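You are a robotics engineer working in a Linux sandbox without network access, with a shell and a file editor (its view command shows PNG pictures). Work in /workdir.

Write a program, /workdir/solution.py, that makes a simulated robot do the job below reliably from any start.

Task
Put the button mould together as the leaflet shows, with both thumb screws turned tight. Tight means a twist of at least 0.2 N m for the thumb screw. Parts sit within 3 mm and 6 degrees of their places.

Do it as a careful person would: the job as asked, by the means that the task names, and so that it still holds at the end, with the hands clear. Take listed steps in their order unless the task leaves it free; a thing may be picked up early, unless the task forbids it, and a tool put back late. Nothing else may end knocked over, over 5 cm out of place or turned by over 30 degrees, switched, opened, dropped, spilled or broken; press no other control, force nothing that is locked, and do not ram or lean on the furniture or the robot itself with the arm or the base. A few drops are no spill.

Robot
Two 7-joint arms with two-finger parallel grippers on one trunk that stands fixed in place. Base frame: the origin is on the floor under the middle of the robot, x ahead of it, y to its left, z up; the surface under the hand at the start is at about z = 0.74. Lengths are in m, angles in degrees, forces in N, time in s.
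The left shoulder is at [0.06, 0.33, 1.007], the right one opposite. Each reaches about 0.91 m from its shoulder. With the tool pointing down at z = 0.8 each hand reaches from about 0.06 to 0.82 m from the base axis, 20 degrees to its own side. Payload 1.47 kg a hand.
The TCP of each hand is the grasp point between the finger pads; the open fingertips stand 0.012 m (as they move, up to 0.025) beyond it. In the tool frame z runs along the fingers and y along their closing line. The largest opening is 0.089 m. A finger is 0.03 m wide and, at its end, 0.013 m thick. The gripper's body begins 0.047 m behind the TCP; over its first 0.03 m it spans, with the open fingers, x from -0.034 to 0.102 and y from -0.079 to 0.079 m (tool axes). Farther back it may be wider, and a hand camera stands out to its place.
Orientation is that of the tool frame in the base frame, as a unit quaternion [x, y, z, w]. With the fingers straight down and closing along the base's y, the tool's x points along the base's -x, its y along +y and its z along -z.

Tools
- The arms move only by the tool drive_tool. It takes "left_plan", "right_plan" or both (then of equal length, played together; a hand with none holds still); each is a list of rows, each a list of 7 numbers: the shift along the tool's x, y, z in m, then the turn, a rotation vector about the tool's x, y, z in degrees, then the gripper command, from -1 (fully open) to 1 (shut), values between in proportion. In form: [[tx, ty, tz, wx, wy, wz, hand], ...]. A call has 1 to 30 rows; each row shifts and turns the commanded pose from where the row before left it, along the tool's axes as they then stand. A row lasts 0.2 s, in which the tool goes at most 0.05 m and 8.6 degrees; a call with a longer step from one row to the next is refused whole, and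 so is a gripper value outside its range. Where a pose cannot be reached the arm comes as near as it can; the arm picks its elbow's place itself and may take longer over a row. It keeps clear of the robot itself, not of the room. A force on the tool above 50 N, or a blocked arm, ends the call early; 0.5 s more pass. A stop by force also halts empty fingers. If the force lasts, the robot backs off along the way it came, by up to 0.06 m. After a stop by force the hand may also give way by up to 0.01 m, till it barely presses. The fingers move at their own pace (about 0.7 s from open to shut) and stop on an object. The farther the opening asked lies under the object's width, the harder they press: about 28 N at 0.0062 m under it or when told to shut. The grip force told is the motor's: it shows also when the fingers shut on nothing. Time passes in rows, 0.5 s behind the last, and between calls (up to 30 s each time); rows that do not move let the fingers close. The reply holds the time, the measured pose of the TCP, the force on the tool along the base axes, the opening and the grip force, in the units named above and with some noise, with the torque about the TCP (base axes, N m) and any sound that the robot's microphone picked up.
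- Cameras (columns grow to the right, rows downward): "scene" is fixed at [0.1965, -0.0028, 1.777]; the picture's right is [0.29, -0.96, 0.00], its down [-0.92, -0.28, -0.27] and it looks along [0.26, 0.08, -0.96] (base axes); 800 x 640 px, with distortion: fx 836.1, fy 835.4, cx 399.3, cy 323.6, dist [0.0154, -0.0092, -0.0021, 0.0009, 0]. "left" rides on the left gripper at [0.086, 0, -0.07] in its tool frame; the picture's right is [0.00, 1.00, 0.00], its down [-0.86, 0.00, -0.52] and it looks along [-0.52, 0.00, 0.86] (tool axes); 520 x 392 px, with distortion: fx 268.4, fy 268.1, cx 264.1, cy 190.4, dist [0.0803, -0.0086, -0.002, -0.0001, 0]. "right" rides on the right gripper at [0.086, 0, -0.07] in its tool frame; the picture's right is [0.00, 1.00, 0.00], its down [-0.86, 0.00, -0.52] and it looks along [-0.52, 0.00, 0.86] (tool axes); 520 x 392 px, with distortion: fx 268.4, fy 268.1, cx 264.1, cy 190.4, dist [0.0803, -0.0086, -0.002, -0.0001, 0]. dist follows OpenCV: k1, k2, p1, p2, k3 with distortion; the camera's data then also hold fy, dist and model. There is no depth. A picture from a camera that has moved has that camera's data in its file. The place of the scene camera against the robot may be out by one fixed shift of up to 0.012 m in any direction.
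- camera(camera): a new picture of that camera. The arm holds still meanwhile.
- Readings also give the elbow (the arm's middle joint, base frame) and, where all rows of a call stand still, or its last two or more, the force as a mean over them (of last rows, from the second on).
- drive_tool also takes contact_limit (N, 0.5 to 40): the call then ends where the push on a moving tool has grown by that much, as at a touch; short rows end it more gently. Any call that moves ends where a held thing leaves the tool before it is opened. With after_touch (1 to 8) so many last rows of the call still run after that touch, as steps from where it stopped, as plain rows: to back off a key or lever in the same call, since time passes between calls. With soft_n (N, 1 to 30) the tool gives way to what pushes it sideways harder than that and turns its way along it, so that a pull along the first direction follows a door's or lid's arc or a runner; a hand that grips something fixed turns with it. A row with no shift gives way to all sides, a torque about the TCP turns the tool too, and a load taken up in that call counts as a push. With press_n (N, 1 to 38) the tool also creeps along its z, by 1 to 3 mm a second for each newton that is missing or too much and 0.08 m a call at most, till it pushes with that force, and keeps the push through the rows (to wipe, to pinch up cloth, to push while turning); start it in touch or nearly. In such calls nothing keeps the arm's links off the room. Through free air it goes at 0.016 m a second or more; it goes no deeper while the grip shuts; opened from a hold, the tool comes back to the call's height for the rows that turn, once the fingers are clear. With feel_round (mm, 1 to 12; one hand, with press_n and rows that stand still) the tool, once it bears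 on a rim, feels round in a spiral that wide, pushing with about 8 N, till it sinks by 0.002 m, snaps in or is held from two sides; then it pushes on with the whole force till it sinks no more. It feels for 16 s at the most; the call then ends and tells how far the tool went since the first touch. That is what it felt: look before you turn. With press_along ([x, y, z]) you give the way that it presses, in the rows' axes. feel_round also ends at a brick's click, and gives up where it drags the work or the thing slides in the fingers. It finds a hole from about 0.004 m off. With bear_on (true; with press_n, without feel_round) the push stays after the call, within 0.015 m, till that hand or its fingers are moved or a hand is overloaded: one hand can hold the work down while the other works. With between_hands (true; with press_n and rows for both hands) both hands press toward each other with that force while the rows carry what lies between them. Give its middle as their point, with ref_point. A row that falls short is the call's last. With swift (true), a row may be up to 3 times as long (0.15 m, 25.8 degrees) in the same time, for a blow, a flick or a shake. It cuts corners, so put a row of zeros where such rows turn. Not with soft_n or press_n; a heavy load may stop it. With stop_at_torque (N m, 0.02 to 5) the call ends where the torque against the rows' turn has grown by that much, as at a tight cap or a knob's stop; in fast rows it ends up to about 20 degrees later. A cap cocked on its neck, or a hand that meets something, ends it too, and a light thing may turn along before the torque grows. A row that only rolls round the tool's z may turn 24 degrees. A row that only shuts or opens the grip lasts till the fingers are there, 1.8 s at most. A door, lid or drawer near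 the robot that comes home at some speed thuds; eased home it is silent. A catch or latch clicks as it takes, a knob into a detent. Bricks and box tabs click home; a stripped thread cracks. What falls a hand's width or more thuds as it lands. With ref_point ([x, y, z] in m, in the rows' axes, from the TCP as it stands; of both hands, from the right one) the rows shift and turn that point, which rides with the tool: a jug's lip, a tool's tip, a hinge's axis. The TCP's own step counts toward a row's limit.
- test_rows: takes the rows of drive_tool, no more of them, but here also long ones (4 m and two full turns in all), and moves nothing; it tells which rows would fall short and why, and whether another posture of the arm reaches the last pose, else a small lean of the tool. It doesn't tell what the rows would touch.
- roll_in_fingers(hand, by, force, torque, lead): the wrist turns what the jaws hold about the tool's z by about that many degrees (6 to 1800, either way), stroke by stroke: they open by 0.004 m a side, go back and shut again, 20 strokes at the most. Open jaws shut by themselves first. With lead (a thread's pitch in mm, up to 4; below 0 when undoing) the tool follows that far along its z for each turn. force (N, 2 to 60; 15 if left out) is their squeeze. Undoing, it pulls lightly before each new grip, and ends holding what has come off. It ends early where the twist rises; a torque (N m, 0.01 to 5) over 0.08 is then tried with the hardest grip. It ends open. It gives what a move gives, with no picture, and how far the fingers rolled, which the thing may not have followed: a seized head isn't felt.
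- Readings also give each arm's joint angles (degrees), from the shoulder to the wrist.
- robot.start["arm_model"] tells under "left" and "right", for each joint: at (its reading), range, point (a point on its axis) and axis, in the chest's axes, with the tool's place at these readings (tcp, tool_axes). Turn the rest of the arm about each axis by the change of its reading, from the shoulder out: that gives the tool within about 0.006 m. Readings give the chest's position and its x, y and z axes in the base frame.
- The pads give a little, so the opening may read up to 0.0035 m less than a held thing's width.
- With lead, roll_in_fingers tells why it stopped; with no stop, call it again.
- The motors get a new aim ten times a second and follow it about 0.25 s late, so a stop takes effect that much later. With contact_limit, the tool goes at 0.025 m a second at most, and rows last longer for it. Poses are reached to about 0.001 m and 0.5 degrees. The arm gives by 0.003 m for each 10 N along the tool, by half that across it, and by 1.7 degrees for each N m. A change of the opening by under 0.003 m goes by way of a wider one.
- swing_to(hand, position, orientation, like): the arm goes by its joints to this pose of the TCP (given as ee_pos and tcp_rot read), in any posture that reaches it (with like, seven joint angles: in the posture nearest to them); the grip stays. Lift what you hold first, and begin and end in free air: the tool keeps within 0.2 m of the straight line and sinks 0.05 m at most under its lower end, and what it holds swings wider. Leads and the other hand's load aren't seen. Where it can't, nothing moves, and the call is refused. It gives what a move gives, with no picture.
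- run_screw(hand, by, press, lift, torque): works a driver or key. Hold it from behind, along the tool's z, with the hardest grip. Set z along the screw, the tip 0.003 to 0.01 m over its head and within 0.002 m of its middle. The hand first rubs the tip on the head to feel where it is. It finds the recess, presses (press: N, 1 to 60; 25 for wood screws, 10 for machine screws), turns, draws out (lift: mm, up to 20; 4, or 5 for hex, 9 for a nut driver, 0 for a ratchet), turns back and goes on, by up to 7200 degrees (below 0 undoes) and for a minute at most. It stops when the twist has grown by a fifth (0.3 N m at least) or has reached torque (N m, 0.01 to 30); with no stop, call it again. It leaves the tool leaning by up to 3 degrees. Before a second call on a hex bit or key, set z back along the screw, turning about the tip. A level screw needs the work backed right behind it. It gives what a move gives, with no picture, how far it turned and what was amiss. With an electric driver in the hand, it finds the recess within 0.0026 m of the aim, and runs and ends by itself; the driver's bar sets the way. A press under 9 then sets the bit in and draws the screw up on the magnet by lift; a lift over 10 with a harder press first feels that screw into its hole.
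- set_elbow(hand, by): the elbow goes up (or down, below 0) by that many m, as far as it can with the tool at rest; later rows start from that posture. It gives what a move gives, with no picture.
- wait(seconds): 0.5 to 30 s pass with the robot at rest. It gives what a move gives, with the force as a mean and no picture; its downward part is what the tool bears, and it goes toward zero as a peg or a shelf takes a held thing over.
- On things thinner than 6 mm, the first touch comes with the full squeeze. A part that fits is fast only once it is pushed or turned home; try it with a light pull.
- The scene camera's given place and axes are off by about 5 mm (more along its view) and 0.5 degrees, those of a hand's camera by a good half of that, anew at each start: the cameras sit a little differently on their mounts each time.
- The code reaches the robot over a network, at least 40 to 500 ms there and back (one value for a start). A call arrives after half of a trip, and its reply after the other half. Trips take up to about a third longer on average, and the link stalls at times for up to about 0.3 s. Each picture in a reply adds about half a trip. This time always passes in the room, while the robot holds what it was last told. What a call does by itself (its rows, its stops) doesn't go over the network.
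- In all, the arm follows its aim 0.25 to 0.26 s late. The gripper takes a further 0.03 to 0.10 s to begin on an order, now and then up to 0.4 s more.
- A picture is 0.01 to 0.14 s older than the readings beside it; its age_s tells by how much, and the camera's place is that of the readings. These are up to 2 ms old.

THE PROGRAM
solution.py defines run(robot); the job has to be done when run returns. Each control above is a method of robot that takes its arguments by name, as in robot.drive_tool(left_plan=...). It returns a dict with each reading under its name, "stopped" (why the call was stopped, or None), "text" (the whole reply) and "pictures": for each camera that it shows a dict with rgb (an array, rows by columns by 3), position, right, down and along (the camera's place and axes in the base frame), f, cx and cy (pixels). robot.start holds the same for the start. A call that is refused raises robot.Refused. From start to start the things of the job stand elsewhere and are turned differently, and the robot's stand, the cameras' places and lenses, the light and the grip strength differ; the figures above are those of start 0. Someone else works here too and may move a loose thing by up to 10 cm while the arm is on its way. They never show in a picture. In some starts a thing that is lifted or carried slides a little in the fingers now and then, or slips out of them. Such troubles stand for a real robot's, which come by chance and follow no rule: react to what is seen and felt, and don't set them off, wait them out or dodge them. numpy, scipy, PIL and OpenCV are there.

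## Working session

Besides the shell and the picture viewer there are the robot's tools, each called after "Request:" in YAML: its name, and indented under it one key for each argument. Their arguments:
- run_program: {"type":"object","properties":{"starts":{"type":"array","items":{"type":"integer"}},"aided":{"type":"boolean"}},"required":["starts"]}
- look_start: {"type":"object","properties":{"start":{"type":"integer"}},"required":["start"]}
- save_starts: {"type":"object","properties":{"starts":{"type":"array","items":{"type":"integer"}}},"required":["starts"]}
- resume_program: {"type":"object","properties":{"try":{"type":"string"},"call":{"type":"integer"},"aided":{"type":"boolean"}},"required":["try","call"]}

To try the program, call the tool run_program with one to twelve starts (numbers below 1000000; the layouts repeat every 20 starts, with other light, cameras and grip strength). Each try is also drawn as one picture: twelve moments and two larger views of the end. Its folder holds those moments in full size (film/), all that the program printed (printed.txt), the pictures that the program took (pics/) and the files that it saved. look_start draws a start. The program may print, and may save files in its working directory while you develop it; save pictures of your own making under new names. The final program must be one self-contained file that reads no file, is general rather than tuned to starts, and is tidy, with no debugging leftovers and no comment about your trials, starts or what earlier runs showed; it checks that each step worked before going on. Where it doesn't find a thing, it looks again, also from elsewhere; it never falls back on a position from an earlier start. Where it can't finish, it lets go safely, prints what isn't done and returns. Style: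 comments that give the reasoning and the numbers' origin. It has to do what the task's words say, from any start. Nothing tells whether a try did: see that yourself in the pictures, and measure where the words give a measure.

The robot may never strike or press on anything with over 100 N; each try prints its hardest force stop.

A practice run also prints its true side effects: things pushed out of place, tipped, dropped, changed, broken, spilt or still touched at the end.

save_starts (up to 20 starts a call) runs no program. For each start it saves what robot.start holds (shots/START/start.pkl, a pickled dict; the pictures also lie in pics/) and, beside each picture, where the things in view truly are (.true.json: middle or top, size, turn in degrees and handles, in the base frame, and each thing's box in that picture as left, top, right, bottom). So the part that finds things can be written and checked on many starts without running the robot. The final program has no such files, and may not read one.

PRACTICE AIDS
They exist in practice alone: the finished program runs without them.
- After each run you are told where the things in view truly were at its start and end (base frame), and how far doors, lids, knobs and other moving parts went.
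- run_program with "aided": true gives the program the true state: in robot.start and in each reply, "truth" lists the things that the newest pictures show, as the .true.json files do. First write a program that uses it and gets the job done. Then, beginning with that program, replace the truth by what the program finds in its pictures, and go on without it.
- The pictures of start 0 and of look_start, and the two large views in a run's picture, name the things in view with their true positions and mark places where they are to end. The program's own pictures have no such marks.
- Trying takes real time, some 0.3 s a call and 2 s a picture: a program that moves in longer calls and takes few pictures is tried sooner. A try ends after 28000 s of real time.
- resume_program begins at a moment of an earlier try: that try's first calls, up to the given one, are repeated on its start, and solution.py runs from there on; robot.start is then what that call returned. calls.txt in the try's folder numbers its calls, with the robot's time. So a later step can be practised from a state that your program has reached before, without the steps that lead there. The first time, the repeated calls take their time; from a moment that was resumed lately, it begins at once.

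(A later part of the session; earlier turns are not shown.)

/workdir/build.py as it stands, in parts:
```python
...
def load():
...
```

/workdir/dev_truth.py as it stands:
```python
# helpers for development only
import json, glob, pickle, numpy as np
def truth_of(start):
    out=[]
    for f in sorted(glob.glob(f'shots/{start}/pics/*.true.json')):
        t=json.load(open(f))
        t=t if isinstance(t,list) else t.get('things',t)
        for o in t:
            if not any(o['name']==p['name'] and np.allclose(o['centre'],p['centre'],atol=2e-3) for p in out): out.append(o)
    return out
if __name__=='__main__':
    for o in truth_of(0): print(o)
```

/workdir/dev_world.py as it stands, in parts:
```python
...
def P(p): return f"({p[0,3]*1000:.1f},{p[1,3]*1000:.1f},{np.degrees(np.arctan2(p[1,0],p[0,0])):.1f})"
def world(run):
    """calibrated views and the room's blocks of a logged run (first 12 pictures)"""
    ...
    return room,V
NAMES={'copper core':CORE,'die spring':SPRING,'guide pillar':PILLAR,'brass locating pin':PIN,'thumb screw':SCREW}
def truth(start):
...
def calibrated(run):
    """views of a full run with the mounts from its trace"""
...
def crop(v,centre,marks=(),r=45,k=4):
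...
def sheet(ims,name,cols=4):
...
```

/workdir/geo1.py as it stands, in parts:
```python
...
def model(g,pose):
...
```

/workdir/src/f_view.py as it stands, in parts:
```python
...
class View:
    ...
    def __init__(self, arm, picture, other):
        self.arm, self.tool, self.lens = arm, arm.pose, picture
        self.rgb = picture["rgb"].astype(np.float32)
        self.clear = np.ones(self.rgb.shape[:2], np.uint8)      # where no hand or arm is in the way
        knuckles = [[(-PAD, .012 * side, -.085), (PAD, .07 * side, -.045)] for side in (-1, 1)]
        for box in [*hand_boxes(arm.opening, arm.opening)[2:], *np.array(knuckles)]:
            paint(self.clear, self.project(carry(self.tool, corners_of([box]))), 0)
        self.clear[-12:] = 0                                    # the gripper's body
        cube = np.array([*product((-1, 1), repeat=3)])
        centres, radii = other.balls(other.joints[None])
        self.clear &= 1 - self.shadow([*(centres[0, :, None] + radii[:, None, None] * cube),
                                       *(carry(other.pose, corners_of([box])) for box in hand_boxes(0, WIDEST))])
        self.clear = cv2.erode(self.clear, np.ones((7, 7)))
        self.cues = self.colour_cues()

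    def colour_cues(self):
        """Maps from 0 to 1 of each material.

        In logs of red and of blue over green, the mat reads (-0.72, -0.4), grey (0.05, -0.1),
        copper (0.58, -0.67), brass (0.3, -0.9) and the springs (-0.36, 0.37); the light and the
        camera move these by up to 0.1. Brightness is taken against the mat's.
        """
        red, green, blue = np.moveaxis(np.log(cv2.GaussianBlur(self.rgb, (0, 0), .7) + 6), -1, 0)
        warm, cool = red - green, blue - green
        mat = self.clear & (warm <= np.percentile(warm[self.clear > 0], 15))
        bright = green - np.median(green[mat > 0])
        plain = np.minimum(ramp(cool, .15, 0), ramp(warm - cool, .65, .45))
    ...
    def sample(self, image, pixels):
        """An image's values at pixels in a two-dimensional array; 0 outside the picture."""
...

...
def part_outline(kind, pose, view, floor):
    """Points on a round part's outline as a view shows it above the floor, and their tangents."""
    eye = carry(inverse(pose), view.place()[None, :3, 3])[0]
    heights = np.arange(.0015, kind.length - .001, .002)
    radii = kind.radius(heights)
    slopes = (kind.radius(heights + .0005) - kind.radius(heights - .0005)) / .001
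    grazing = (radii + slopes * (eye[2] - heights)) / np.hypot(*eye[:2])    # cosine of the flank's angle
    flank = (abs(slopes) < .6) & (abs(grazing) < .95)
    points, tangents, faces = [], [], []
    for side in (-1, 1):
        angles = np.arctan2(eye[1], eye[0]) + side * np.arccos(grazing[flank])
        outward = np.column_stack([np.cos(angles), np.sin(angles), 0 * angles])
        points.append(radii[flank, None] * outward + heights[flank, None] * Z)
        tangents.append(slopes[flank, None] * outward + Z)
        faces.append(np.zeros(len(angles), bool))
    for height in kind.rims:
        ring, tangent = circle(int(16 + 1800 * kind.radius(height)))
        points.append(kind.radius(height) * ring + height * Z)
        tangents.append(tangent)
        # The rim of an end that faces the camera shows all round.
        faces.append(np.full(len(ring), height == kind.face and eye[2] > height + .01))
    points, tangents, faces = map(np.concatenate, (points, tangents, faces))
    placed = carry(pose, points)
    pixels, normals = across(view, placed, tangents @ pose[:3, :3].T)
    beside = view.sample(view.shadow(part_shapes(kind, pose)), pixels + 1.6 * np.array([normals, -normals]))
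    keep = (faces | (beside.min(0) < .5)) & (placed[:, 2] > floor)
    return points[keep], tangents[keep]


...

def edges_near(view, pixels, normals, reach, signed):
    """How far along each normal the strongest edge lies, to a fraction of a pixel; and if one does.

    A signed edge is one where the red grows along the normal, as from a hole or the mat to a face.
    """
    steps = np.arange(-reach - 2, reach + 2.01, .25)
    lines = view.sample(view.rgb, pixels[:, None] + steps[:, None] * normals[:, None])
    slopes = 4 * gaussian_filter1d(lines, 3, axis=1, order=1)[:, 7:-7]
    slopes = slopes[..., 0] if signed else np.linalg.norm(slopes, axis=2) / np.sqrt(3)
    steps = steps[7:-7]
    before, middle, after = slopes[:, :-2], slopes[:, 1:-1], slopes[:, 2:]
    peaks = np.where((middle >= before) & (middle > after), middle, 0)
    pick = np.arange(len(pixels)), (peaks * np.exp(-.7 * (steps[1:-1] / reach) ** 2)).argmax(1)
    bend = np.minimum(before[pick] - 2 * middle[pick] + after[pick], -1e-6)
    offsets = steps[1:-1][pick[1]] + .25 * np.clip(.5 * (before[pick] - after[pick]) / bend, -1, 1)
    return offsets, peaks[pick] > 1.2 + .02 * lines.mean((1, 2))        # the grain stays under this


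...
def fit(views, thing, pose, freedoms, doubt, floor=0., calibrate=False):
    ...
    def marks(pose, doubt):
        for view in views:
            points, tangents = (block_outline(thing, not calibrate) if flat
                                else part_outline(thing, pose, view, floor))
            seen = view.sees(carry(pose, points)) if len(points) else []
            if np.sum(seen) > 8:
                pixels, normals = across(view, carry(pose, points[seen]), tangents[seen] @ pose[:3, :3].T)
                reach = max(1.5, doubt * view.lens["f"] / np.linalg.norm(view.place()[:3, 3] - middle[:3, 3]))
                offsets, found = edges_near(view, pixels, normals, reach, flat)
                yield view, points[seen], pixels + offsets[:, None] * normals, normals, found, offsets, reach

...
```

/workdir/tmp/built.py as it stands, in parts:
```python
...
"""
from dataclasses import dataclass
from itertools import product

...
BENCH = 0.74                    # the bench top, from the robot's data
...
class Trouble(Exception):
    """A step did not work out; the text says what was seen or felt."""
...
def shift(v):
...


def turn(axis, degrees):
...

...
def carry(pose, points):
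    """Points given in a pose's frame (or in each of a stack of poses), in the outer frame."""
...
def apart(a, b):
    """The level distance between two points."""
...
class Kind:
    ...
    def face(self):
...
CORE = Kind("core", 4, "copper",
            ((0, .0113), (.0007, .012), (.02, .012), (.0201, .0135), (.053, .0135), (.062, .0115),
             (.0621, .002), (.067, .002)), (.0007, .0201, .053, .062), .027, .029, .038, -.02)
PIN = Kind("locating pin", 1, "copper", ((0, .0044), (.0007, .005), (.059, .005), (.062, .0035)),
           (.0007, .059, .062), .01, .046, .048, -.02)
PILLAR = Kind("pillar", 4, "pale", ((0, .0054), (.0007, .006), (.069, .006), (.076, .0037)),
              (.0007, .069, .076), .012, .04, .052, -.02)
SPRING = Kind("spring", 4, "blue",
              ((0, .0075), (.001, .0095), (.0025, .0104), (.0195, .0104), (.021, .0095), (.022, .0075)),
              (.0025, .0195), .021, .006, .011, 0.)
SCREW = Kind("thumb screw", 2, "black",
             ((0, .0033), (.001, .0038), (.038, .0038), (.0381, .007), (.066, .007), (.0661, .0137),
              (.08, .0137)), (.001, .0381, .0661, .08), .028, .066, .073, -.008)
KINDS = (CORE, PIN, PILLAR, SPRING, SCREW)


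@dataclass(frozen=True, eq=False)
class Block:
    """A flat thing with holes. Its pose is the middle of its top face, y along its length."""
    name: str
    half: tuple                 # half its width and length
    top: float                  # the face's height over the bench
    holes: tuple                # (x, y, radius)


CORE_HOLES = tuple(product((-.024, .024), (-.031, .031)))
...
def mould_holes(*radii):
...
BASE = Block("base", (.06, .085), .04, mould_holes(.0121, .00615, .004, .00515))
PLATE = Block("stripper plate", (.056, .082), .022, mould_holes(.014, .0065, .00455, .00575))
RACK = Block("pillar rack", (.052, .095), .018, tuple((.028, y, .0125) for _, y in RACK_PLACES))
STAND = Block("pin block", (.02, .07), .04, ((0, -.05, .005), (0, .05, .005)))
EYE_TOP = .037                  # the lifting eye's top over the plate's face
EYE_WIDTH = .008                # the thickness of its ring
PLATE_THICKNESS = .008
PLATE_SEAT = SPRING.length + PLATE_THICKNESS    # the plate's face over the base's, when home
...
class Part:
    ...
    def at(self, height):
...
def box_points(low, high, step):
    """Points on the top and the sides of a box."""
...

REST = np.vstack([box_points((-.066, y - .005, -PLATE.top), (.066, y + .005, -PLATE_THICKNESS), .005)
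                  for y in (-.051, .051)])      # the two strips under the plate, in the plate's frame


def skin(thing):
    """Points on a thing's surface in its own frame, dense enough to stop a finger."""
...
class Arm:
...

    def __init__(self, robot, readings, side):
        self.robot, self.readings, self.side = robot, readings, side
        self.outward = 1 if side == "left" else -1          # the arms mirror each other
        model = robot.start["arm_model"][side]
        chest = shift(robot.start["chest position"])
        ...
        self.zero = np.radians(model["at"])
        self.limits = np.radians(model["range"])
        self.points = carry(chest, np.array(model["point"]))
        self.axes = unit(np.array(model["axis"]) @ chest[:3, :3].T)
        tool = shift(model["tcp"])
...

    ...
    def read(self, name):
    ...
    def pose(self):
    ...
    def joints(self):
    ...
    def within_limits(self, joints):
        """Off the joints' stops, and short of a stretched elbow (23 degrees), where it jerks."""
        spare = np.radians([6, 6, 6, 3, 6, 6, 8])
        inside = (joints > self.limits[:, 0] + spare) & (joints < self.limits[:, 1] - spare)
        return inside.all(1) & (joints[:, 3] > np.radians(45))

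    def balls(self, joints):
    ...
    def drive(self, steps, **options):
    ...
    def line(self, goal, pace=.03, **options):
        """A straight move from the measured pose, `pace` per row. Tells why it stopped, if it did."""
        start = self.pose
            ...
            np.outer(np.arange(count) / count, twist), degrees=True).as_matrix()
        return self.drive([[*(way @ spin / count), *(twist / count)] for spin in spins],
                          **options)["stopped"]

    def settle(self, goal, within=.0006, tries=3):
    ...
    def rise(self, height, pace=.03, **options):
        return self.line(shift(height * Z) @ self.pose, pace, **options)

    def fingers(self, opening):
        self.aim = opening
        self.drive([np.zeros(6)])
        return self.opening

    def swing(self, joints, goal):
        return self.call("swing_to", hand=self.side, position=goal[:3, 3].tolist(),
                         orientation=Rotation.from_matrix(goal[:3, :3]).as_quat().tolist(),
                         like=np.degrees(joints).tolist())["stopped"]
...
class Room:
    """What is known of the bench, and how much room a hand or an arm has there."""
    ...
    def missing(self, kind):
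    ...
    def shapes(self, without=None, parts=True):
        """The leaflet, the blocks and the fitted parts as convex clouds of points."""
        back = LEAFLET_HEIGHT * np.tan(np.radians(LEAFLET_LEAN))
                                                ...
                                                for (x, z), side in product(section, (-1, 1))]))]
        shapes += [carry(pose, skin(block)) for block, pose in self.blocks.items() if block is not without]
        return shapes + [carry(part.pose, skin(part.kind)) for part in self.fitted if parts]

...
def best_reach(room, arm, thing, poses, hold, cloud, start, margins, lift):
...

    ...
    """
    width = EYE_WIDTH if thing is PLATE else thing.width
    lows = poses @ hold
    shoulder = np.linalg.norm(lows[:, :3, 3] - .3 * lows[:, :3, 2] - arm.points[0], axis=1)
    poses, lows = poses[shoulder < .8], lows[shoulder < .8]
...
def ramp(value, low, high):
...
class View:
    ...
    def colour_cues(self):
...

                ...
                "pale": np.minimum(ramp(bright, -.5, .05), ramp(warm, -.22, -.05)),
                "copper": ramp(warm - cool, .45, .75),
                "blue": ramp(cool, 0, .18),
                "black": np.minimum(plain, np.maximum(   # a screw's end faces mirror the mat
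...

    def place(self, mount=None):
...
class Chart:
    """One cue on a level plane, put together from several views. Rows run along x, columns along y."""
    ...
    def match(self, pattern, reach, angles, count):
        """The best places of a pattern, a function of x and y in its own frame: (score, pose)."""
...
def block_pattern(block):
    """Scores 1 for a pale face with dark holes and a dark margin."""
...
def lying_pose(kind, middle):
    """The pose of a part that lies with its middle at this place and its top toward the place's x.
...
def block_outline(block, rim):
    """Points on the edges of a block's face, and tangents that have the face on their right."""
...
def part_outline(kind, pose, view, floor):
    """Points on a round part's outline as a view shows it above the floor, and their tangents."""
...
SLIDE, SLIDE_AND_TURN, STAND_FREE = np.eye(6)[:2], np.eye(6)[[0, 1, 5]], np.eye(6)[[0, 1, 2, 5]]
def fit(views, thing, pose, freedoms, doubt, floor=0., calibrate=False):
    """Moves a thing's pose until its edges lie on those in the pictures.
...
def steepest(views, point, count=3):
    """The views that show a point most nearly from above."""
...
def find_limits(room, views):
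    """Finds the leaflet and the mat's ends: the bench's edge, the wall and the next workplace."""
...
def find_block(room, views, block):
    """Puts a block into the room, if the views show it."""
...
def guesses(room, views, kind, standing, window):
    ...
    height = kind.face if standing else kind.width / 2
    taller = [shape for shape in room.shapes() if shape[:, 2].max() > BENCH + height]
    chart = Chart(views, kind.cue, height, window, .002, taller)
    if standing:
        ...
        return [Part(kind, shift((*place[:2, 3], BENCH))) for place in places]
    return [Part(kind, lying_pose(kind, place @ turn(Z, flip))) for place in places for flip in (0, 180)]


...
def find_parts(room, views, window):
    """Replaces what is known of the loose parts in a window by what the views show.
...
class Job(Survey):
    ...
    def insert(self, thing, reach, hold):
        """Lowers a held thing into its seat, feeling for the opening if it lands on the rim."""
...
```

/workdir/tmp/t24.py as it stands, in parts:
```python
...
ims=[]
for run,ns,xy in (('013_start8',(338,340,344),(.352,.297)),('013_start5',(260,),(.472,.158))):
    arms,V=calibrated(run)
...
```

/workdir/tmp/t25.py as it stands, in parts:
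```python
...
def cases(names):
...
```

```bash
cd /workdir; python3 - <<'E'
import re
p='src/f_view.py'; s=open(p).read()
s=s.replace('''        self.cues = self.colour_cues()

    def colour_cues(self):''','''        self.cues = self.colour_cues()

    def tone(self, thing):
        """An image in which the thing is brighter than all around it, if there is one.

        A spring's coils are full of edges and its outline is lost in its shadow, but it is bluer
        than anything else.
        """
        if thing is SPRING:
            return 80 * np.log((self.rgb[..., 2] + 6) / (self.rgb[..., 1] + 6))
        return self.rgb[..., 0] if isinstance(thing, Block) else None

    def colour_cues(self):''')
s=s.replace('''    """Points on a round part's outline as a view shows it above the floor, and their tangents."""''','''    """Points on a round part's outline above the floor, and tangents that have it on their right."""''')
s=s.replace('''        faces.append(np.full(len(ring), height == kind.face and eye[2] > height + .01))''','''        faces.append(np.full(len(ring), kind is not SPRING and height == kind.face and eye[2] > height + .01))''')
s=s.replace('''    return points[keep], tangents[keep]
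''','''    tangents[beside[0] < beside[1]] *= -1
    return points[keep], tangents[keep]
''')
s=s.replace('''def edges_near(view, pixels, normals, reach, signed):
    """How far along each normal the strongest edge lies, to a fraction of a pixel; and if one does.

    A signed edge is one where the red grows along the normal, as from a hole or the mat to a face.
    """
    steps = np.arange(-reach - 2, reach + 2.01, .25)
    lines = view.sample(view.rgb, pixels[:, None] + steps[:, None] * normals[:, None])
    slopes = 4 * gaussian_filter1d(lines, 3, axis=1, order=1)[:, 7:-7]
    slopes = slopes[..., 0] if signed else np.linalg.norm(slopes, axis=2) / np.sqrt(3)
''','''def edges_near(view, pixels, normals, reach, tone):
    """How far along each normal the strongest edge lies, to a fraction of a pixel; and if one does.

    The tone must grow along the normal; without one, any change of colour counts.
    """
    steps = np.arange(-reach - 2, reach + 2.01, .25)
    lines = view.sample(view.rgb if tone is None else tone, pixels[:, None] + steps[:, None] * normals[:, None])
    slopes = 4 * gaussian_filter1d(lines, 3, axis=1, order=1)[:, 7:-7]
    if tone is None:
        slopes, lines = np.linalg.norm(slopes, axis=2) / np.sqrt(3), lines.mean(2)
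''')
s=s.replace('1.2 + .02 * lines.mean((1, 2))        #','1.2 + .02 * abs(lines).mean(1)      #')
s=s.replace('edges_near(view, pixels, normals, reach, flat)','edges_near(view, pixels, normals, reach, view.tone(thing))')
open(p,'w').write(s)
E
python3 tmp/t25.py spring
```

```text
('spring', np.False_) 82 mean [ 0.22 -0.36] sd [0.53 0.53] score pct [0.5  0.56 0.73] bad 0 []
('spring', np.True_) 74 mean [ 0.02 -0.03] sd [0.62 0.53] score pct [0.55 0.57 0.81] bad 0 []
```

```bash
cd /workdir; cat > tmp/t26.py <<'E'
import sys; sys.path.insert(0,'/workdir'); sys.path.insert(0,'/workdir/tmp')
from t25 import *
ims=[]; cnt={}
for c,v,kind,true in cases(['pin','pillar','screw']):
    near=v.tool[2,3]<.875 if kind in(PILLAR,PIN) else v.tool[2,3]<.85
    if not near or (kind,c['run']) in cnt or sum(k[0] is kind for k in cnt)>=4: continue
    if kind is SCREW and c['run'][9:] not in ('3','7','0','5'): continue
    cnt[kind,c['run']]=1; fl=BENCH+{PILLAR:.019,PIN:.041}.get(kind,.001)
    p,s=fit([v],kind,true,SLIDE if kind is not SCREW else SLIDE_AND_TURN,.003,fl); print(kind.name,c['run'],(p-true)[:3,3]*1000,s)
    r,k={SCREW:(90,2),PIN:(36,5),PILLAR:(60,3)}[kind]
    ims.append((kind.name,crop(v,Part(kind,true).at({PIN:.052,PILLAR:.05,SCREW:.045}[kind]),[(carry(p,part_outline(kind,p,v,fl)[0]),(0,0,255))],r=r,k=k)))
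sheet([i for _,i in sorted(ims,key=lambda x:x[0])],'tmp/a.png')
E
python3 tmp/t26.py
```

```text
locating pin 013_start0 [0.39 0.46 0.  ] 0.8571428571428571
pillar 013_start0 [-0.3   0.54  0.  ] 0.7931034482758621
thumb screw 013_start0 [0.72 1.82 0.  ] 0.6481481481481481
locating pin 013_start1 [-1.1  -0.39  0.  ] 0.8
pillar 013_start1 [-1.34 -0.54  0.  ] 0.7640449438202247
locating pin 013_start10 [0.27 0.81 0.  ] 0.8679245283018868
pillar 013_start10 [-0.39  0.56  0.  ] 0.7701149425287356
locating pin 013_start13 [-1.45 -0.07  0.  ] 0.8148148148148148
pillar 013_start13 [-1.04  0.95  0.  ] 0.6931818181818182
thumb screw 013_start3 [-0.41  0.08  0.  ] 0.7407407407407407
thumb screw 013_start5 [0.97 2.28 0.  ] 0.6605504587155964
thumb screw 013_start7 [0.02 3.5  0.  ] 0.6203703703703703
```

View /workdir/tmp/a.png

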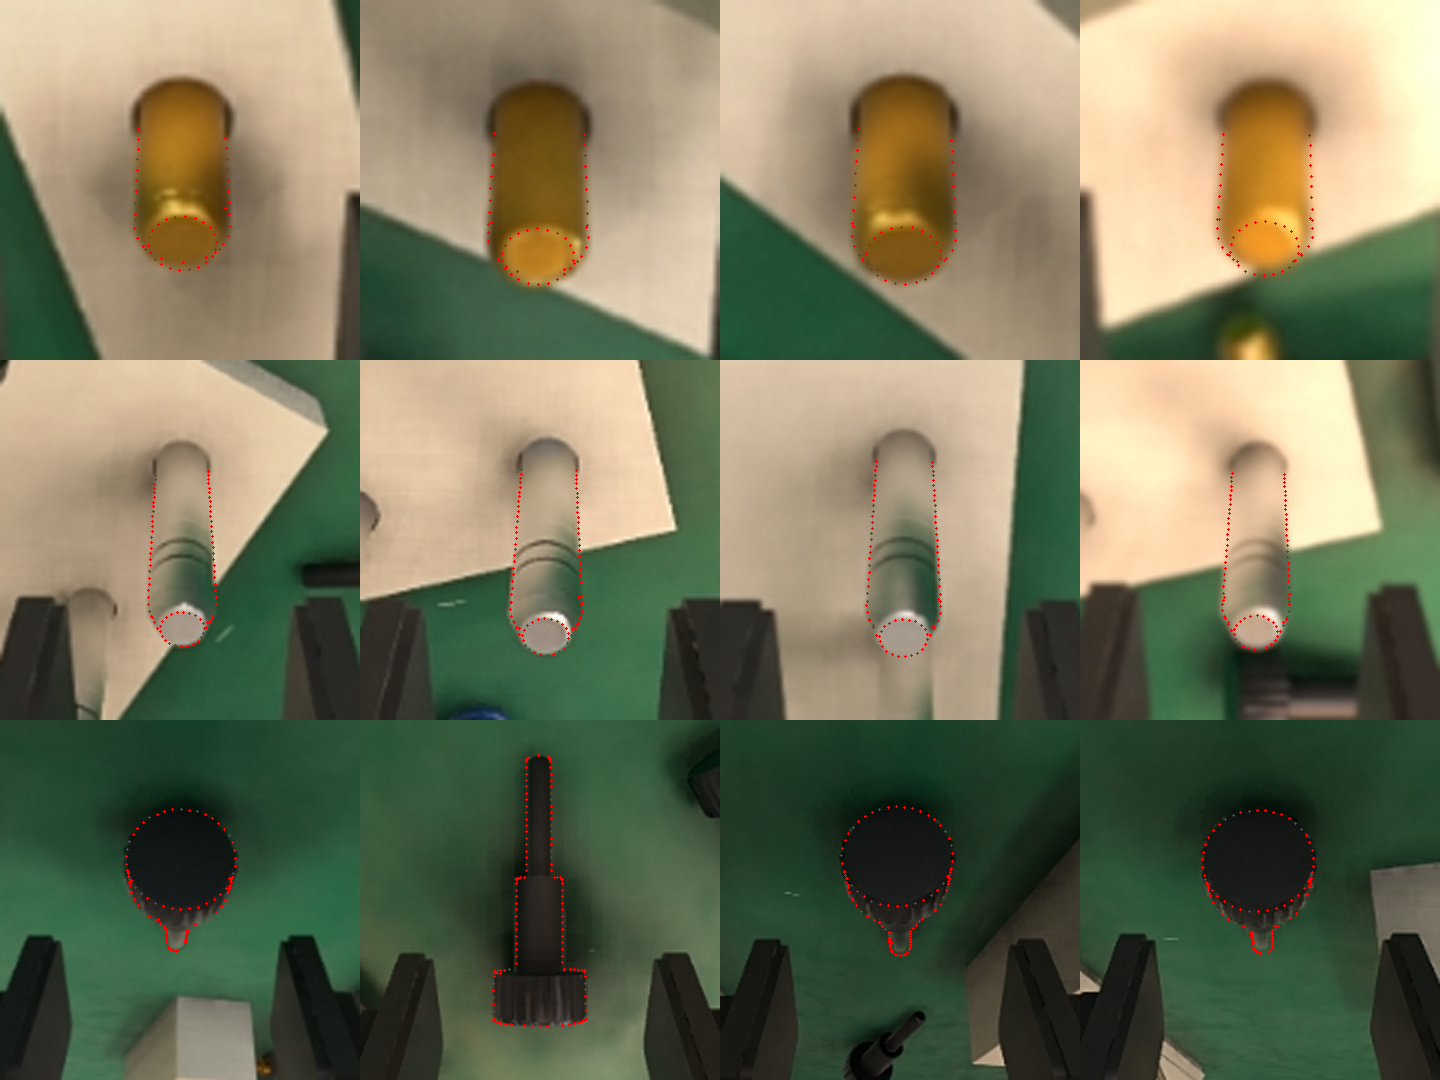

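```bash
cd /workdir; cat >> dev_world.py <<'E'
def stock_room(run,upto=None):
    """room and first-pass views of a full run"""
    arms,V=calibrated(run); room=Room(list(arms.values())); T=open(f'runs/{run}/trace.txt').read()
    last=int(re.findall(r'#(\d+) camera',T.split('NOTE stock')[0])[-1]); V=[v for v in V if v.n<=last]
    find_limits(room,V[:4]); find_block(room,V[:4],BASE); room.blocks[BASE],_=fit(V[4:10],BASE,room.blocks[BASE],SLIDE_AND_TURN,.008)
    return room,V[10:]
E
cat > tmp/t27.py <<'E'
import sys; sys.path.insert(0,'/workdir')
from dev_world import *
import built as B
room,V=stock_room('013_start13')
for b in (PLATE,RACK): find_block(room,V,b)
block=STAND
chart = Chart(V, "pale", block.top, room.window, .002, room.shapes(parts=False))
ims=[]
for sc, guess in chart.match(block_pattern(block), np.hypot(*block.half) + .012, range(0,180,4), 3):
    above = steepest(V, guess[:3, 3], 1); pose, score = fit(above, block, guess, STAND_FREE, .008); print(sc,P(guess),P(pose),pose[2,3],score)
    ims.append(crop(above[0],guess[:3,3],[(carry(pose,block_outline(block,True)[0]),(0,0,255))],r=90,k=2))
ims.append(cv2.resize(np.repeat((chart.values*255).astype(np.uint8)[::-1,::-1,None],3,2),(360,360)))
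for run in ('013_start3','013_start8'):
    room,V=stock_room(run)
    for b in (PLATE,RACK,STAND): find_block(room,V,b)
    B.NOTES=True; KINDS0=B.KINDS; B.KINDS=(CORE,); find_parts(room,V,room.window); B.NOTES=False
    for o in truth(int(run[9:])):
        if o['name']=='copper core' and min(apart(o['centre'],p.middle) for p in room.loose)>.01:
            print(o); c=np.array(o['centre'])
            ims+=[crop(v,c,r=90,k=2) for v in sorted(V,key=lambda v:apart(v.place()[:3,3],c))[:2]]
sheet(ims,'tmp/a.png')
E
python3 tmp/t27.py
```

```text
0.415791779756546 (396.0,-506.0,84.0) (396.8,-510.4,85.7) 0.7801788464470377 0.16666666666666666
0.3870399296283722 (604.0,-506.0,96.0) (609.0,-542.1,94.3) 0.7347158315069774 0.2549019607843137
0.3722313940525055 (580.0,22.0,8.0) (581.0,23.1,10.0) 0.799700378413817 0.6666666666666666
NOTE core () []
NOTE core (True,) [([292.0, -106.0], 0.88), ([523.0, 362.0], 0.86), ([590.0, 48.0], 0.83), ([597.0, -27.0], 0.45), ([610.0, -490.0], 0.24), ([292.0, -491.0], 0.2), ([594.0, -54.0], 0.3), ([587.0, -481.0], 0.09)]
NOTE core (False,) [([291.0, -110.0], 0.34), ([288.0, -110.0], 0.31), ([535.0, 366.0], 0.3), ([531.0, 365.0], 0.24), ([599.0, -31.0], 0.29), ([599.0, -33.0], 0.32), ([589.0, 61.0], 0.33), ([590.0, 52.0], 0.37), ([512.0, 383.0], 0.22), ([514.0, 382.0], 0.21), ([604.0, 36.0], 0.25), ([600.0, 36.0], 0.21)]
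{'name': 'copper core', 'centre': [0.598, -0.041, 0.773], 'size': [0.027, 0.027, 0.067], 'yaw': 155.0, 'tilt': 0, 'foot_top_z': [0.74, 0.807]}
NOTE core () []
NOTE core (True,) [([327.0, 206.0], 0.91), ([522.0, 279.0], 0.94), ([619.0, 222.0], 0.95), ([342.0, -392.0], 0.2), ([660.0, -391.0], 0.25), ([634.0, 59.0], 0.32), ([332.0, -405.0], 0.06), ([634.0, 94.0], 0.34)]
NOTE core (False,) [([322.0, 198.0], 0.24), ([321.0, 199.0], 0.23), ([322.0, 223.0], 0.27), ([325.0, 219.0], 0.32), ([634.0, 89.0], 0.34), ([634.0, 86.0], 0.42), ([634.0, 225.0], 0.34), ([634.0, 227.0], 0.21), ([642.0, -416.0], 0.11), ([641.0, -417.0], 0.1), ([342.0, 209.0], 0.17), ([341.0, 209.0], 0.25), ([523.0, 278.0], 0.27), ([523.0, 278.0], 0.22)]
{'name': 'copper core', 'centre': [0.634, 0.081, 0.773], 'size': [0.027, 0.027, 0.067], 'yaw': 78.0, 'tilt': 0, 'foot_top_z': [0.74, 0.807], 'box': [-16, 250, 32, 292]}
```

View /workdir/tmp/a.png

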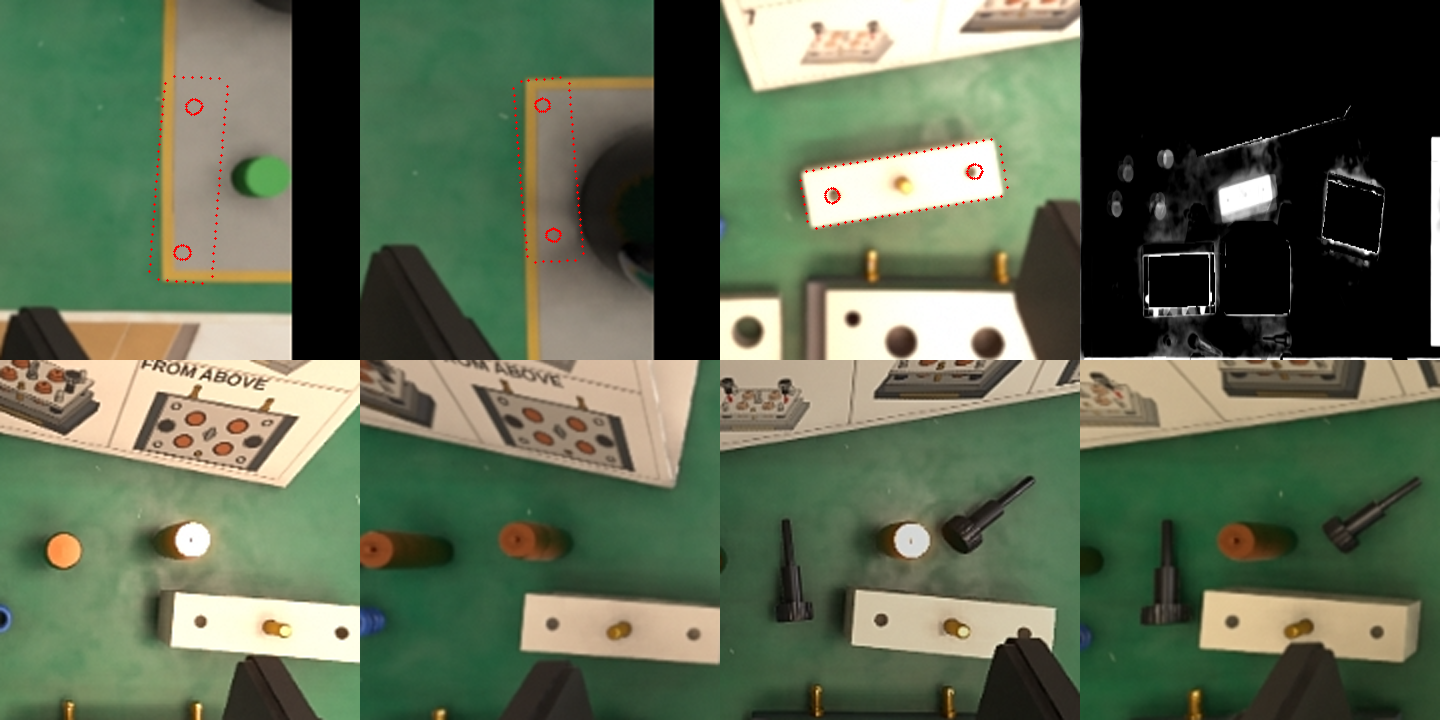

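```bash
cd /workdir; grep -h "heard" runs/013*/trace.txt | grep -o "'heard[^}]*" | sort | uniq -c; grep -h roll_in runs/013*/trace.txt | sed -e 's/.*roll_in_fingers//' -e "s/{'by[^}]*}//" | awk '{ $2=""; print }' | cut -c1-250 | head -14; grep -h roll_in runs/013*/trace.txt | sed -e 's/.*| //' -e 's/{.*//' | sort | uniq -c; python3 - <<'E'
import pickle
L=pickle.load(open('/workdir/runs/013_start4/log.pkl','rb'))
for e in L:
    if e['name']=='roll_in_fingers': print(e['n'],{k:v for k,v in e['reply'].items() if not k.startswith(('left_j','right_j','left_e','right_e','chest','text','pictures','truth','head','left_t','right_t'))})
E
```

```text
      1 'heard': 'thud'
left  [439.8 -75.9 867.5] F [-0.3, 0.1, 0.7] o 0.0414 | {'fingers rolled': 1090.0}
left  [440.1 -75.8 865.1] F [0.0, -0.3, 0.1] o 0.0414 | {'fingers rolled': 900.0}
left  [439.8 -75.6 864.6] F [-0.4, -0.4, -0.7] o 0.0414 | the twist at the wrist rose to the torque asked for {'fingers rolled': 47.0}
left  [439.7 56.2 868.8] F [-0.3, 0.3, -0.6] o 0.0414 | {'fingers rolled': 1060.0}
left  [439.6 56.1 866.1] F [-1.2, 0.3, 0.5] o 0.0414 | {'fingers rolled': 900.0}
left  [439.4 56.2 866.5] F [0.3, -0.4, -0.2] o 0.0415 | the twist at the wrist rose to the torque asked for {'fingers rolled': 184.0}
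left  [439.6 -75.6 862.7] F [-0.4, 0.4, 0.0] o 0.0427 | the twist at the wrist rose to the torque asked for {'fingers rolled': 24.0}
left  [539.9 -76.3 867.1] F [0.2, -0.4, 1.2] o 0.0414 | {'fingers rolled': 1210.0}
left  [539.9 -76.8 864.4] F [-0.5, -1.1, -0.1] o 0.0414 | the twist at the wrist rose to the torque asked for {'fingers rolled': 800.0}
left  [540.1 56.1 867.7] F [0.4, -0.2, 0.4] o 0.042 | {'fingers rolled': 1020.0}
left  [539.9 56.4 865.4] F [-0.5, 0.4, -0.3] o 0.042 | {'fingers rolled': 920.0}
left  [540. 56.3 865.7] F [-0.3, 0.5, 0.5] o 0.0425 | the twist at the wrist rose to the torque asked for {'fingers rolled': 87.0}
left  [539.8 -77.6 863.9] F [0.3, -0.3, 0.0] o 0.0411 | the twist at the wrist rose to the torque asked for {'fingers rolled': 1.0}
left  [439.7 -76.4 868. ] F [-0.6, 0.0, -0.2] o 0.0416 | {'fingers rolled': 1090.0}
     27  
      1 it turns too hard, or the strokes slip, at about 0.32 N m 
     23 the twist at the wrist rose to the torque asked for 
444 {'stopped': None, 'time': 698.2, 'left_force': [0.4, 0.1, -0.1], 'left_mean force': [0.04, -0.12, -0.04], 'left_ft_torque': [-0.01, -0.02, -0.01], 'left_opening': 0.042, 'left_gripper_force': 0.0, 'right_force': [-0.4, 1.2, 0.1], 'right_mean force': [-0.07, -0.08, -0.01], 'right_ft_torque': [-0.02, -0.05, 0.02], 'right_opening': 0.0359, 'right_gripper_force': 0.1, 'fingers rolled': 1070.0, 'strokes': 7}
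445 {'stopped': None, 'time': 757.6, 'left_force': [0.2, 0.2, -0.4], 'left_mean force': [-0.01, 0.0, 0.08], 'left_ft_torque': [0.01, -0.03, 0.02], 'left_opening': 0.042, 'left_gripper_force': 0.1, 'right_force': [0.9, 0.8, 0.3], 'right_mean force': [-0.03, 0.12, -0.2], 'right_ft_torque': [-0.02, 0.02, 0.02], 'right_opening': 0.0359, 'right_gripper_force': 0.1, 'fingers rolled': 900.0, 'strokes': 6}
446 {'stopped': 'the twist at the wrist rose to the torque asked for', 'time': 793.6, 'left_force': [-0.4, -0.6, -0.7], 'left_mean force': [0.18, -0.01, -0.21], 'left_ft_torque': [-0.01, -0.02, 0.01], 'left_opening': 0.0417, 'left_gripper_force': 0.0, 'right_force': [-0.1, -0.5, -0.5], 'right_mean force': [0.04, 0.1, -0.12], 'right_ft_torque': [-0.01, 0.0, 0.05], 'right_opening': 0.0359, 'right_gripper_force': 0.0, 'fingers rolled': 249.0, 'strokes': 4}
459 {'stopped': None, 'time': 868.1, 'left_force': [0.6, 0.5, 0.7], 'left_mean force': [-0.14, 0.27, 0.19], 'left_ft_torque': [-0.02, 0.01, 0.01], 'left_opening': 0.0422, 'left_gripper_force': 0.0, 'right_force': [-0.1, 0.0, -0.1], 'right_mean force': [0.04, -0.12, -0.04], 'right_ft_torque': [-0.01, -0.01, -0.01], 'right_opening': 0.0359, 'right_gripper_force': 0.0, 'fingers rolled': 1050.0, 'strokes': 7}
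460 {'stopped': 'the twist at the wrist rose to the torque asked for', 'time': 943.9, 'left_force': [0.5, -0.2, 0.0], 'left_mean force': [0.12, -0.02, 0.16], 'left_ft_torque': [0.0, -0.01, 0.0], 'left_opening': 0.0428, 'left_gripper_force': 0.1, 'right_force': [-0.8, 0.2, 0.8], 'right_mean force': [0.15, 0.15, -0.18], 'right_ft_torque': [0.0, 0.0, -0.02], 'right_opening': 0.0359, 'right_gripper_force': 0.1, 'fingers rolled': 974.0, 'strokes': 8}
474 {'stopped': 'the twist at the wrist rose to the torque asked for', 'time': 968.6, 'left_force': [0.3, 0.8, 0.1], 'left_mean force': [0.15, 0.17, 0.09], 'left_ft_torque': [-0.01, -0.02, 0.0], 'left_opening': 0.0413, 'left_gripper_force': 0.0, 'right_force': [0.0, 0.5, 0.3], 'right_mean force': [-0.12, -0.32, -0.27], 'right_ft_torque': [0.01, -0.02, 0.0], 'right_opening': 0.0359, 'right_gripper_force': 0.0, 'fingers rolled': 2.0, 'strokes': 2}
```

View /workdir/runs/013_start4/film.png

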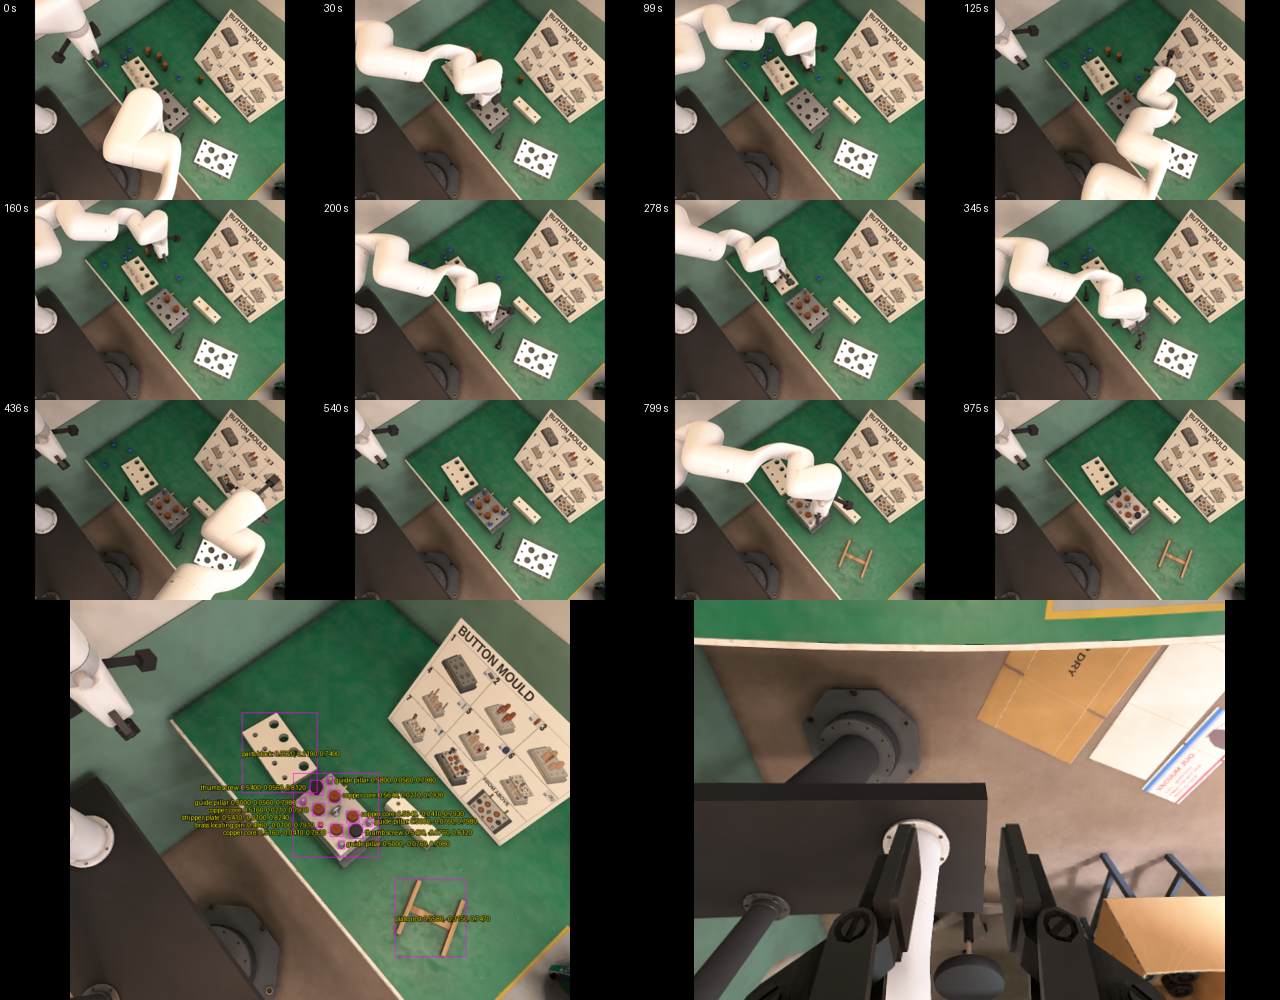

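```bash
cd /workdir; python3 - <<'E'
def edit(p,*pairs):
    s=open(p).read()
    for a,b in pairs:
        assert s.count(a)==1,(p,a,s.count(a)); s=s.replace(a,b)
    open(p,'w').write(s)
edit('src/a_base.py',('from dataclasses import dataclass\n','import re\nfrom dataclasses import dataclass, replace\n'))
edit('src/b_things.py',
('''KINDS = (CORE, PIN, PILLAR, SPRING, SCREW)
''','''KINDS = (CORE, PIN, PILLAR, SPRING, SCREW)
SCREW_BY_NECK = replace(SCREW, width=.014, pinch=.047)      # the pads then end 4 mm short of its head
PITCH = .00125                  # of an M8 thread
'''),
('''    holes: tuple                # (x, y, radius)
''','''    holes: tuple                # (x, y, radius)
    width: float = 0.           # the thickness of its lifting eye
'''),
('mould_holes(.014, .0065, .00455, .00575))','mould_holes(.014, .0065, .00455, .00575), .008)'),
('EYE_WIDTH = .008                # the thickness of its ring\n',''),
('''REST = np.vstack([box_points((-.066, y - .005, -PLATE.top), (.066, y + .005, -PLATE_THICKNESS), .005)
                  for y in (-.051, .051)])      # the two strips under the plate, in the plate's frame
''','''# The H-shaped rest on which the plate comes, in the plate's frame.
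REST = np.vstack([box_points((-x, y0, -PLATE.top), (x, y1, -PLATE_THICKNESS), .005)
                  for x, y0, y1 in ((.066, -.056, -.046), (.066, .046, .056), (.005, -.046, .046))])
'''))
edit('src/c_arm.py',
('''        """Off the joints' stops, and short of a stretched elbow (23 degrees), where it jerks."""
        spare = np.radians([6, 6, 6, 3, 6, 6, 8])
        inside = (joints > self.limits[:, 0] + spare) & (joints < self.limits[:, 1] - spare)
        return inside.all(1) & (joints[:, 3] > np.radians(45))
''','''        return ((joints > self.limits[:, 0]) & (joints < self.limits[:, 1])).all(1)
'''),
('''        self.limits = np.radians(model["range"])
''','''        self.limits = np.radians(np.clip(np.add(model["range"], (8, -8)), *self.HABITS[..., None]))
'''),
('''    def __init__(self, robot, readings, side):
''','''    # Each joint keeps 8 degrees off its stops and within these bounds. A stretched elbow jerks; and
    # for an arm folded onto itself, swing_to picks another posture and with it an unchecked way.
    HABITS = np.array([(-180, -80, -180, 45, -120, -35, -180), (180, 90, 180, 169, 120, 125, 180)])

    def __init__(self, robot, readings, side):
'''),
('''        """A straight move from the measured pose, `pace` per row. Tells why it stopped, if it did."""''',
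'''        """A straight move from the measured pose, `pace` per row. Only a touch asked for may end it."""'''),
('''        return self.drive([[*(way @ spin / count), *(twist / count)] for spin in spins],
                          **options)["stopped"]
''','''        stopped = self.drive([[*(way @ spin / count), *(twist / count)] for spin in spins],
                             **options)["stopped"]
        if stopped and "contact_limit" not in options:
            raise Trouble(stopped)
'''),
('''        return self.line(shift(height * Z) @ self.pose, pace, **options)''','''        self.line(shift(height * Z) @ self.pose, pace, **options)'''),
('''        self.drive([np.zeros(6)])
        return self.opening
''','''        self.drive([np.zeros(6)])

    def holds(self, thing):
        """The pads give, so the opening may read 3.5 mm less than a held thing's width."""
        return abs(self.opening - thing.width) < .004
'''))
edit('src/d_room.py',
('''        """The leaflet, the blocks and the fitted parts as convex clouds of points."""''','''        """The leaflet, the next workplace, the blocks and the fitted parts as convex clouds of points."""'''),
('''        shapes += [carry(pose, skin(block)) for block''','''        shapes.append(np.array([*product((self.front, self.front + .6), (self.neighbour, self.neighbour - .25),
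                                         [BENCH])]))
        shapes += [carry(pose, skin(block)) for block'''))
edit('src/e_plan.py',('    width = EYE_WIDTH if thing is PLATE else thing.width\n    lows = poses @ hold\n','    width, lows = thing.width, poses @ hold\n'))
edit('src/f_view.py',
('''                "copper": ramp(warm - cool, .45, .75),
''','''                "copper": np.maximum(ramp(warm - cool, .45, .75),    # a flat top may glare white
                                     ramp(self.rgb.min(2), 200, 230)),
'''),
('''                offsets, found = edges_near(view, pixels, normals, reach, view.tone(thing))
''','''                tone = view.tone(thing)
                offsets, found = edges_near(view, pixels, normals, reach, tone)
                if tone is not None and found.any():    # a bright thing blooms by up to a pixel all round
                    offsets -= np.clip(np.median(offsets[found]), -1, 1)
'''))
edit('src/g_find.py',
('''    return [Part(kind, lying_pose(kind, place @ turn(Z, flip))) for place in places for flip in (0, 180)]''',
'''    flips = (0, 45, 90, 135) if kind is SPRING else (0, 180)    # from above, a lying spring is a square
    return [Part(kind, lying_pose(kind, place @ turn(Z, flip))) for place in places for flip in flips]'''),
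('''    taller = [shape for shape in room.shapes() if shape[:, 2].max() > BENCH + height]
    chart = Chart(views, kind.cue, height, window, .002, taller)''','''    hidden = [shape for shape in room.shapes() if not BENCH < shape[:, 2].max() < BENCH + height]
    chart = Chart(views, kind.cue, height, window, .002, hidden)'''))
E
cat tmp/t10.py | head -40; cat > tmp/t28.py <<'E'
import sys; sys.path.insert(0,'/workdir')
from dev_world import *
import built as B
notes=[]; B.note=lambda *a: notes.append(a)
for run in sys.argv[1:]:
    if run.startswith('012'): room,V=world(run); V=V[:6]; room.blocks={BASE:room.blocks[BASE]}
    else: room,V=stock_room(run)
    for b in (PLATE,RACK,STAND): find_block(room,V,b)
    notes.clear(); find_parts(room,V,room.window); T=truth(int(run[9:]))
    err=[min(apart(o['centre'],p.middle) for o in T if NAMES.get(o['name']) is p.kind) for p in room.loose]
    sp=[n for n in notes if n[0]=='spring'][0][2]; ns=len([p for p in room.loose if p.kind is SPRING])
    print(run,len(room.blocks),[room.missing(k) for k in KINDS],'err',round(max(err)*1000,1),'lying',[p.kind.name for p in room.loose if not p.stands and p.kind is not SCREW],'spring',[s for _,s in sp[:ns]],max([s for _,s in sp[ns:]]+[0]),len(sp),flush=True)
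E
python3 tmp/t28.py 013_start{0,1,2,3,4} > tmp/o1.txt & sleep 3; python3 tmp/t28.py 013_start{5,7,8,10,13}; wait; cat tmp/o1.txt
```

```text
import sys; sys.path.insert(0,'/workdir')
from dev_world import *
import time
for r in RUNS:
    room,V=world(r); T=truth(int(r.split('start')[1])); print(r,{b.name:P(p) for b,p in room.blocks.items()})
    for kind,st in ((CORE,1),(SPRING,1),(SCREW,0),(CORE,0),(SPRING,0),(PILLAR,1),(PILLAR,0),(PIN,1),(PIN,0),(SCREW,1)):
        t=time.time(); out=[]
        for sc,g in guesses(room,V[:6],kind,st):
            if sc<.15: continue
            vs=steepest(V[:6],g.middle)
            if not vs: continue
            p=measure(room,vs,g,.004)
            d=min(apart(o['centre'],p.middle) for o in T if NAMES.get(o['name']) is kind)
            out.append(f"{sc:.2f}/{p.score:.2f}"+(f"*{d*1000:.1f}" if d<.01 else ''))
        print('  ',kind.name,'stand' if st else 'lie',' '.join(out),f'{time.time()-t:.1f}s')
013_start5 4 [0, 0, 0, 0, 0] err 1.7 lying [] spring [0.9, 0.88, 0.88, 0.88] 0.76 20
013_start7 4 [0, 0, 0, 0, 0] err 1.3 lying [] spring [0.96, 0.98, 0.88, 0.9] 0.78 20
013_start8 4 [1, 0, 0, 0, 0] err 1.1 lying [] spring [0.99, 0.97, 0.98, 0.98] 0.84 20
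013_start10 4 [0, 0, 0, 0, 0] err 2.0 lying [] spring [0.94, 0.97, 0.96, 0.98] 0.81 20
013_start13 4 [0, 0, 0, 0, 0] err 1.6 lying [] spring [0.94, 0.87, 0.95, 0.78] 0.87 20
013_start0 4 [0, 0, 0, 0, 0] err 1.2 lying [] spring [1.0, 0.98, 0.92, 0.96] 0.79 20
013_start1 4 [0, 0, 0, 0, 0] err 1.6 lying [] spring [0.95, 0.94, 0.88, 0.97] 0.82 20
013_start2 4 [0, 0, 0, 0, 0] err 1.5 lying [] spring [0.89, 0.95, 0.94, 0.95] 0.77 20
013_start3 4 [0, 0, 0, 0, 0] err 1.3 lying [] spring [0.95, 0.99, 0.93, 0.91] 0.91 20
013_start4 4 [1, 0, 0, 0, 0] err 1.7 lying [] spring [0.96, 0.98, 0.98, 0.97] 0.75 20
```

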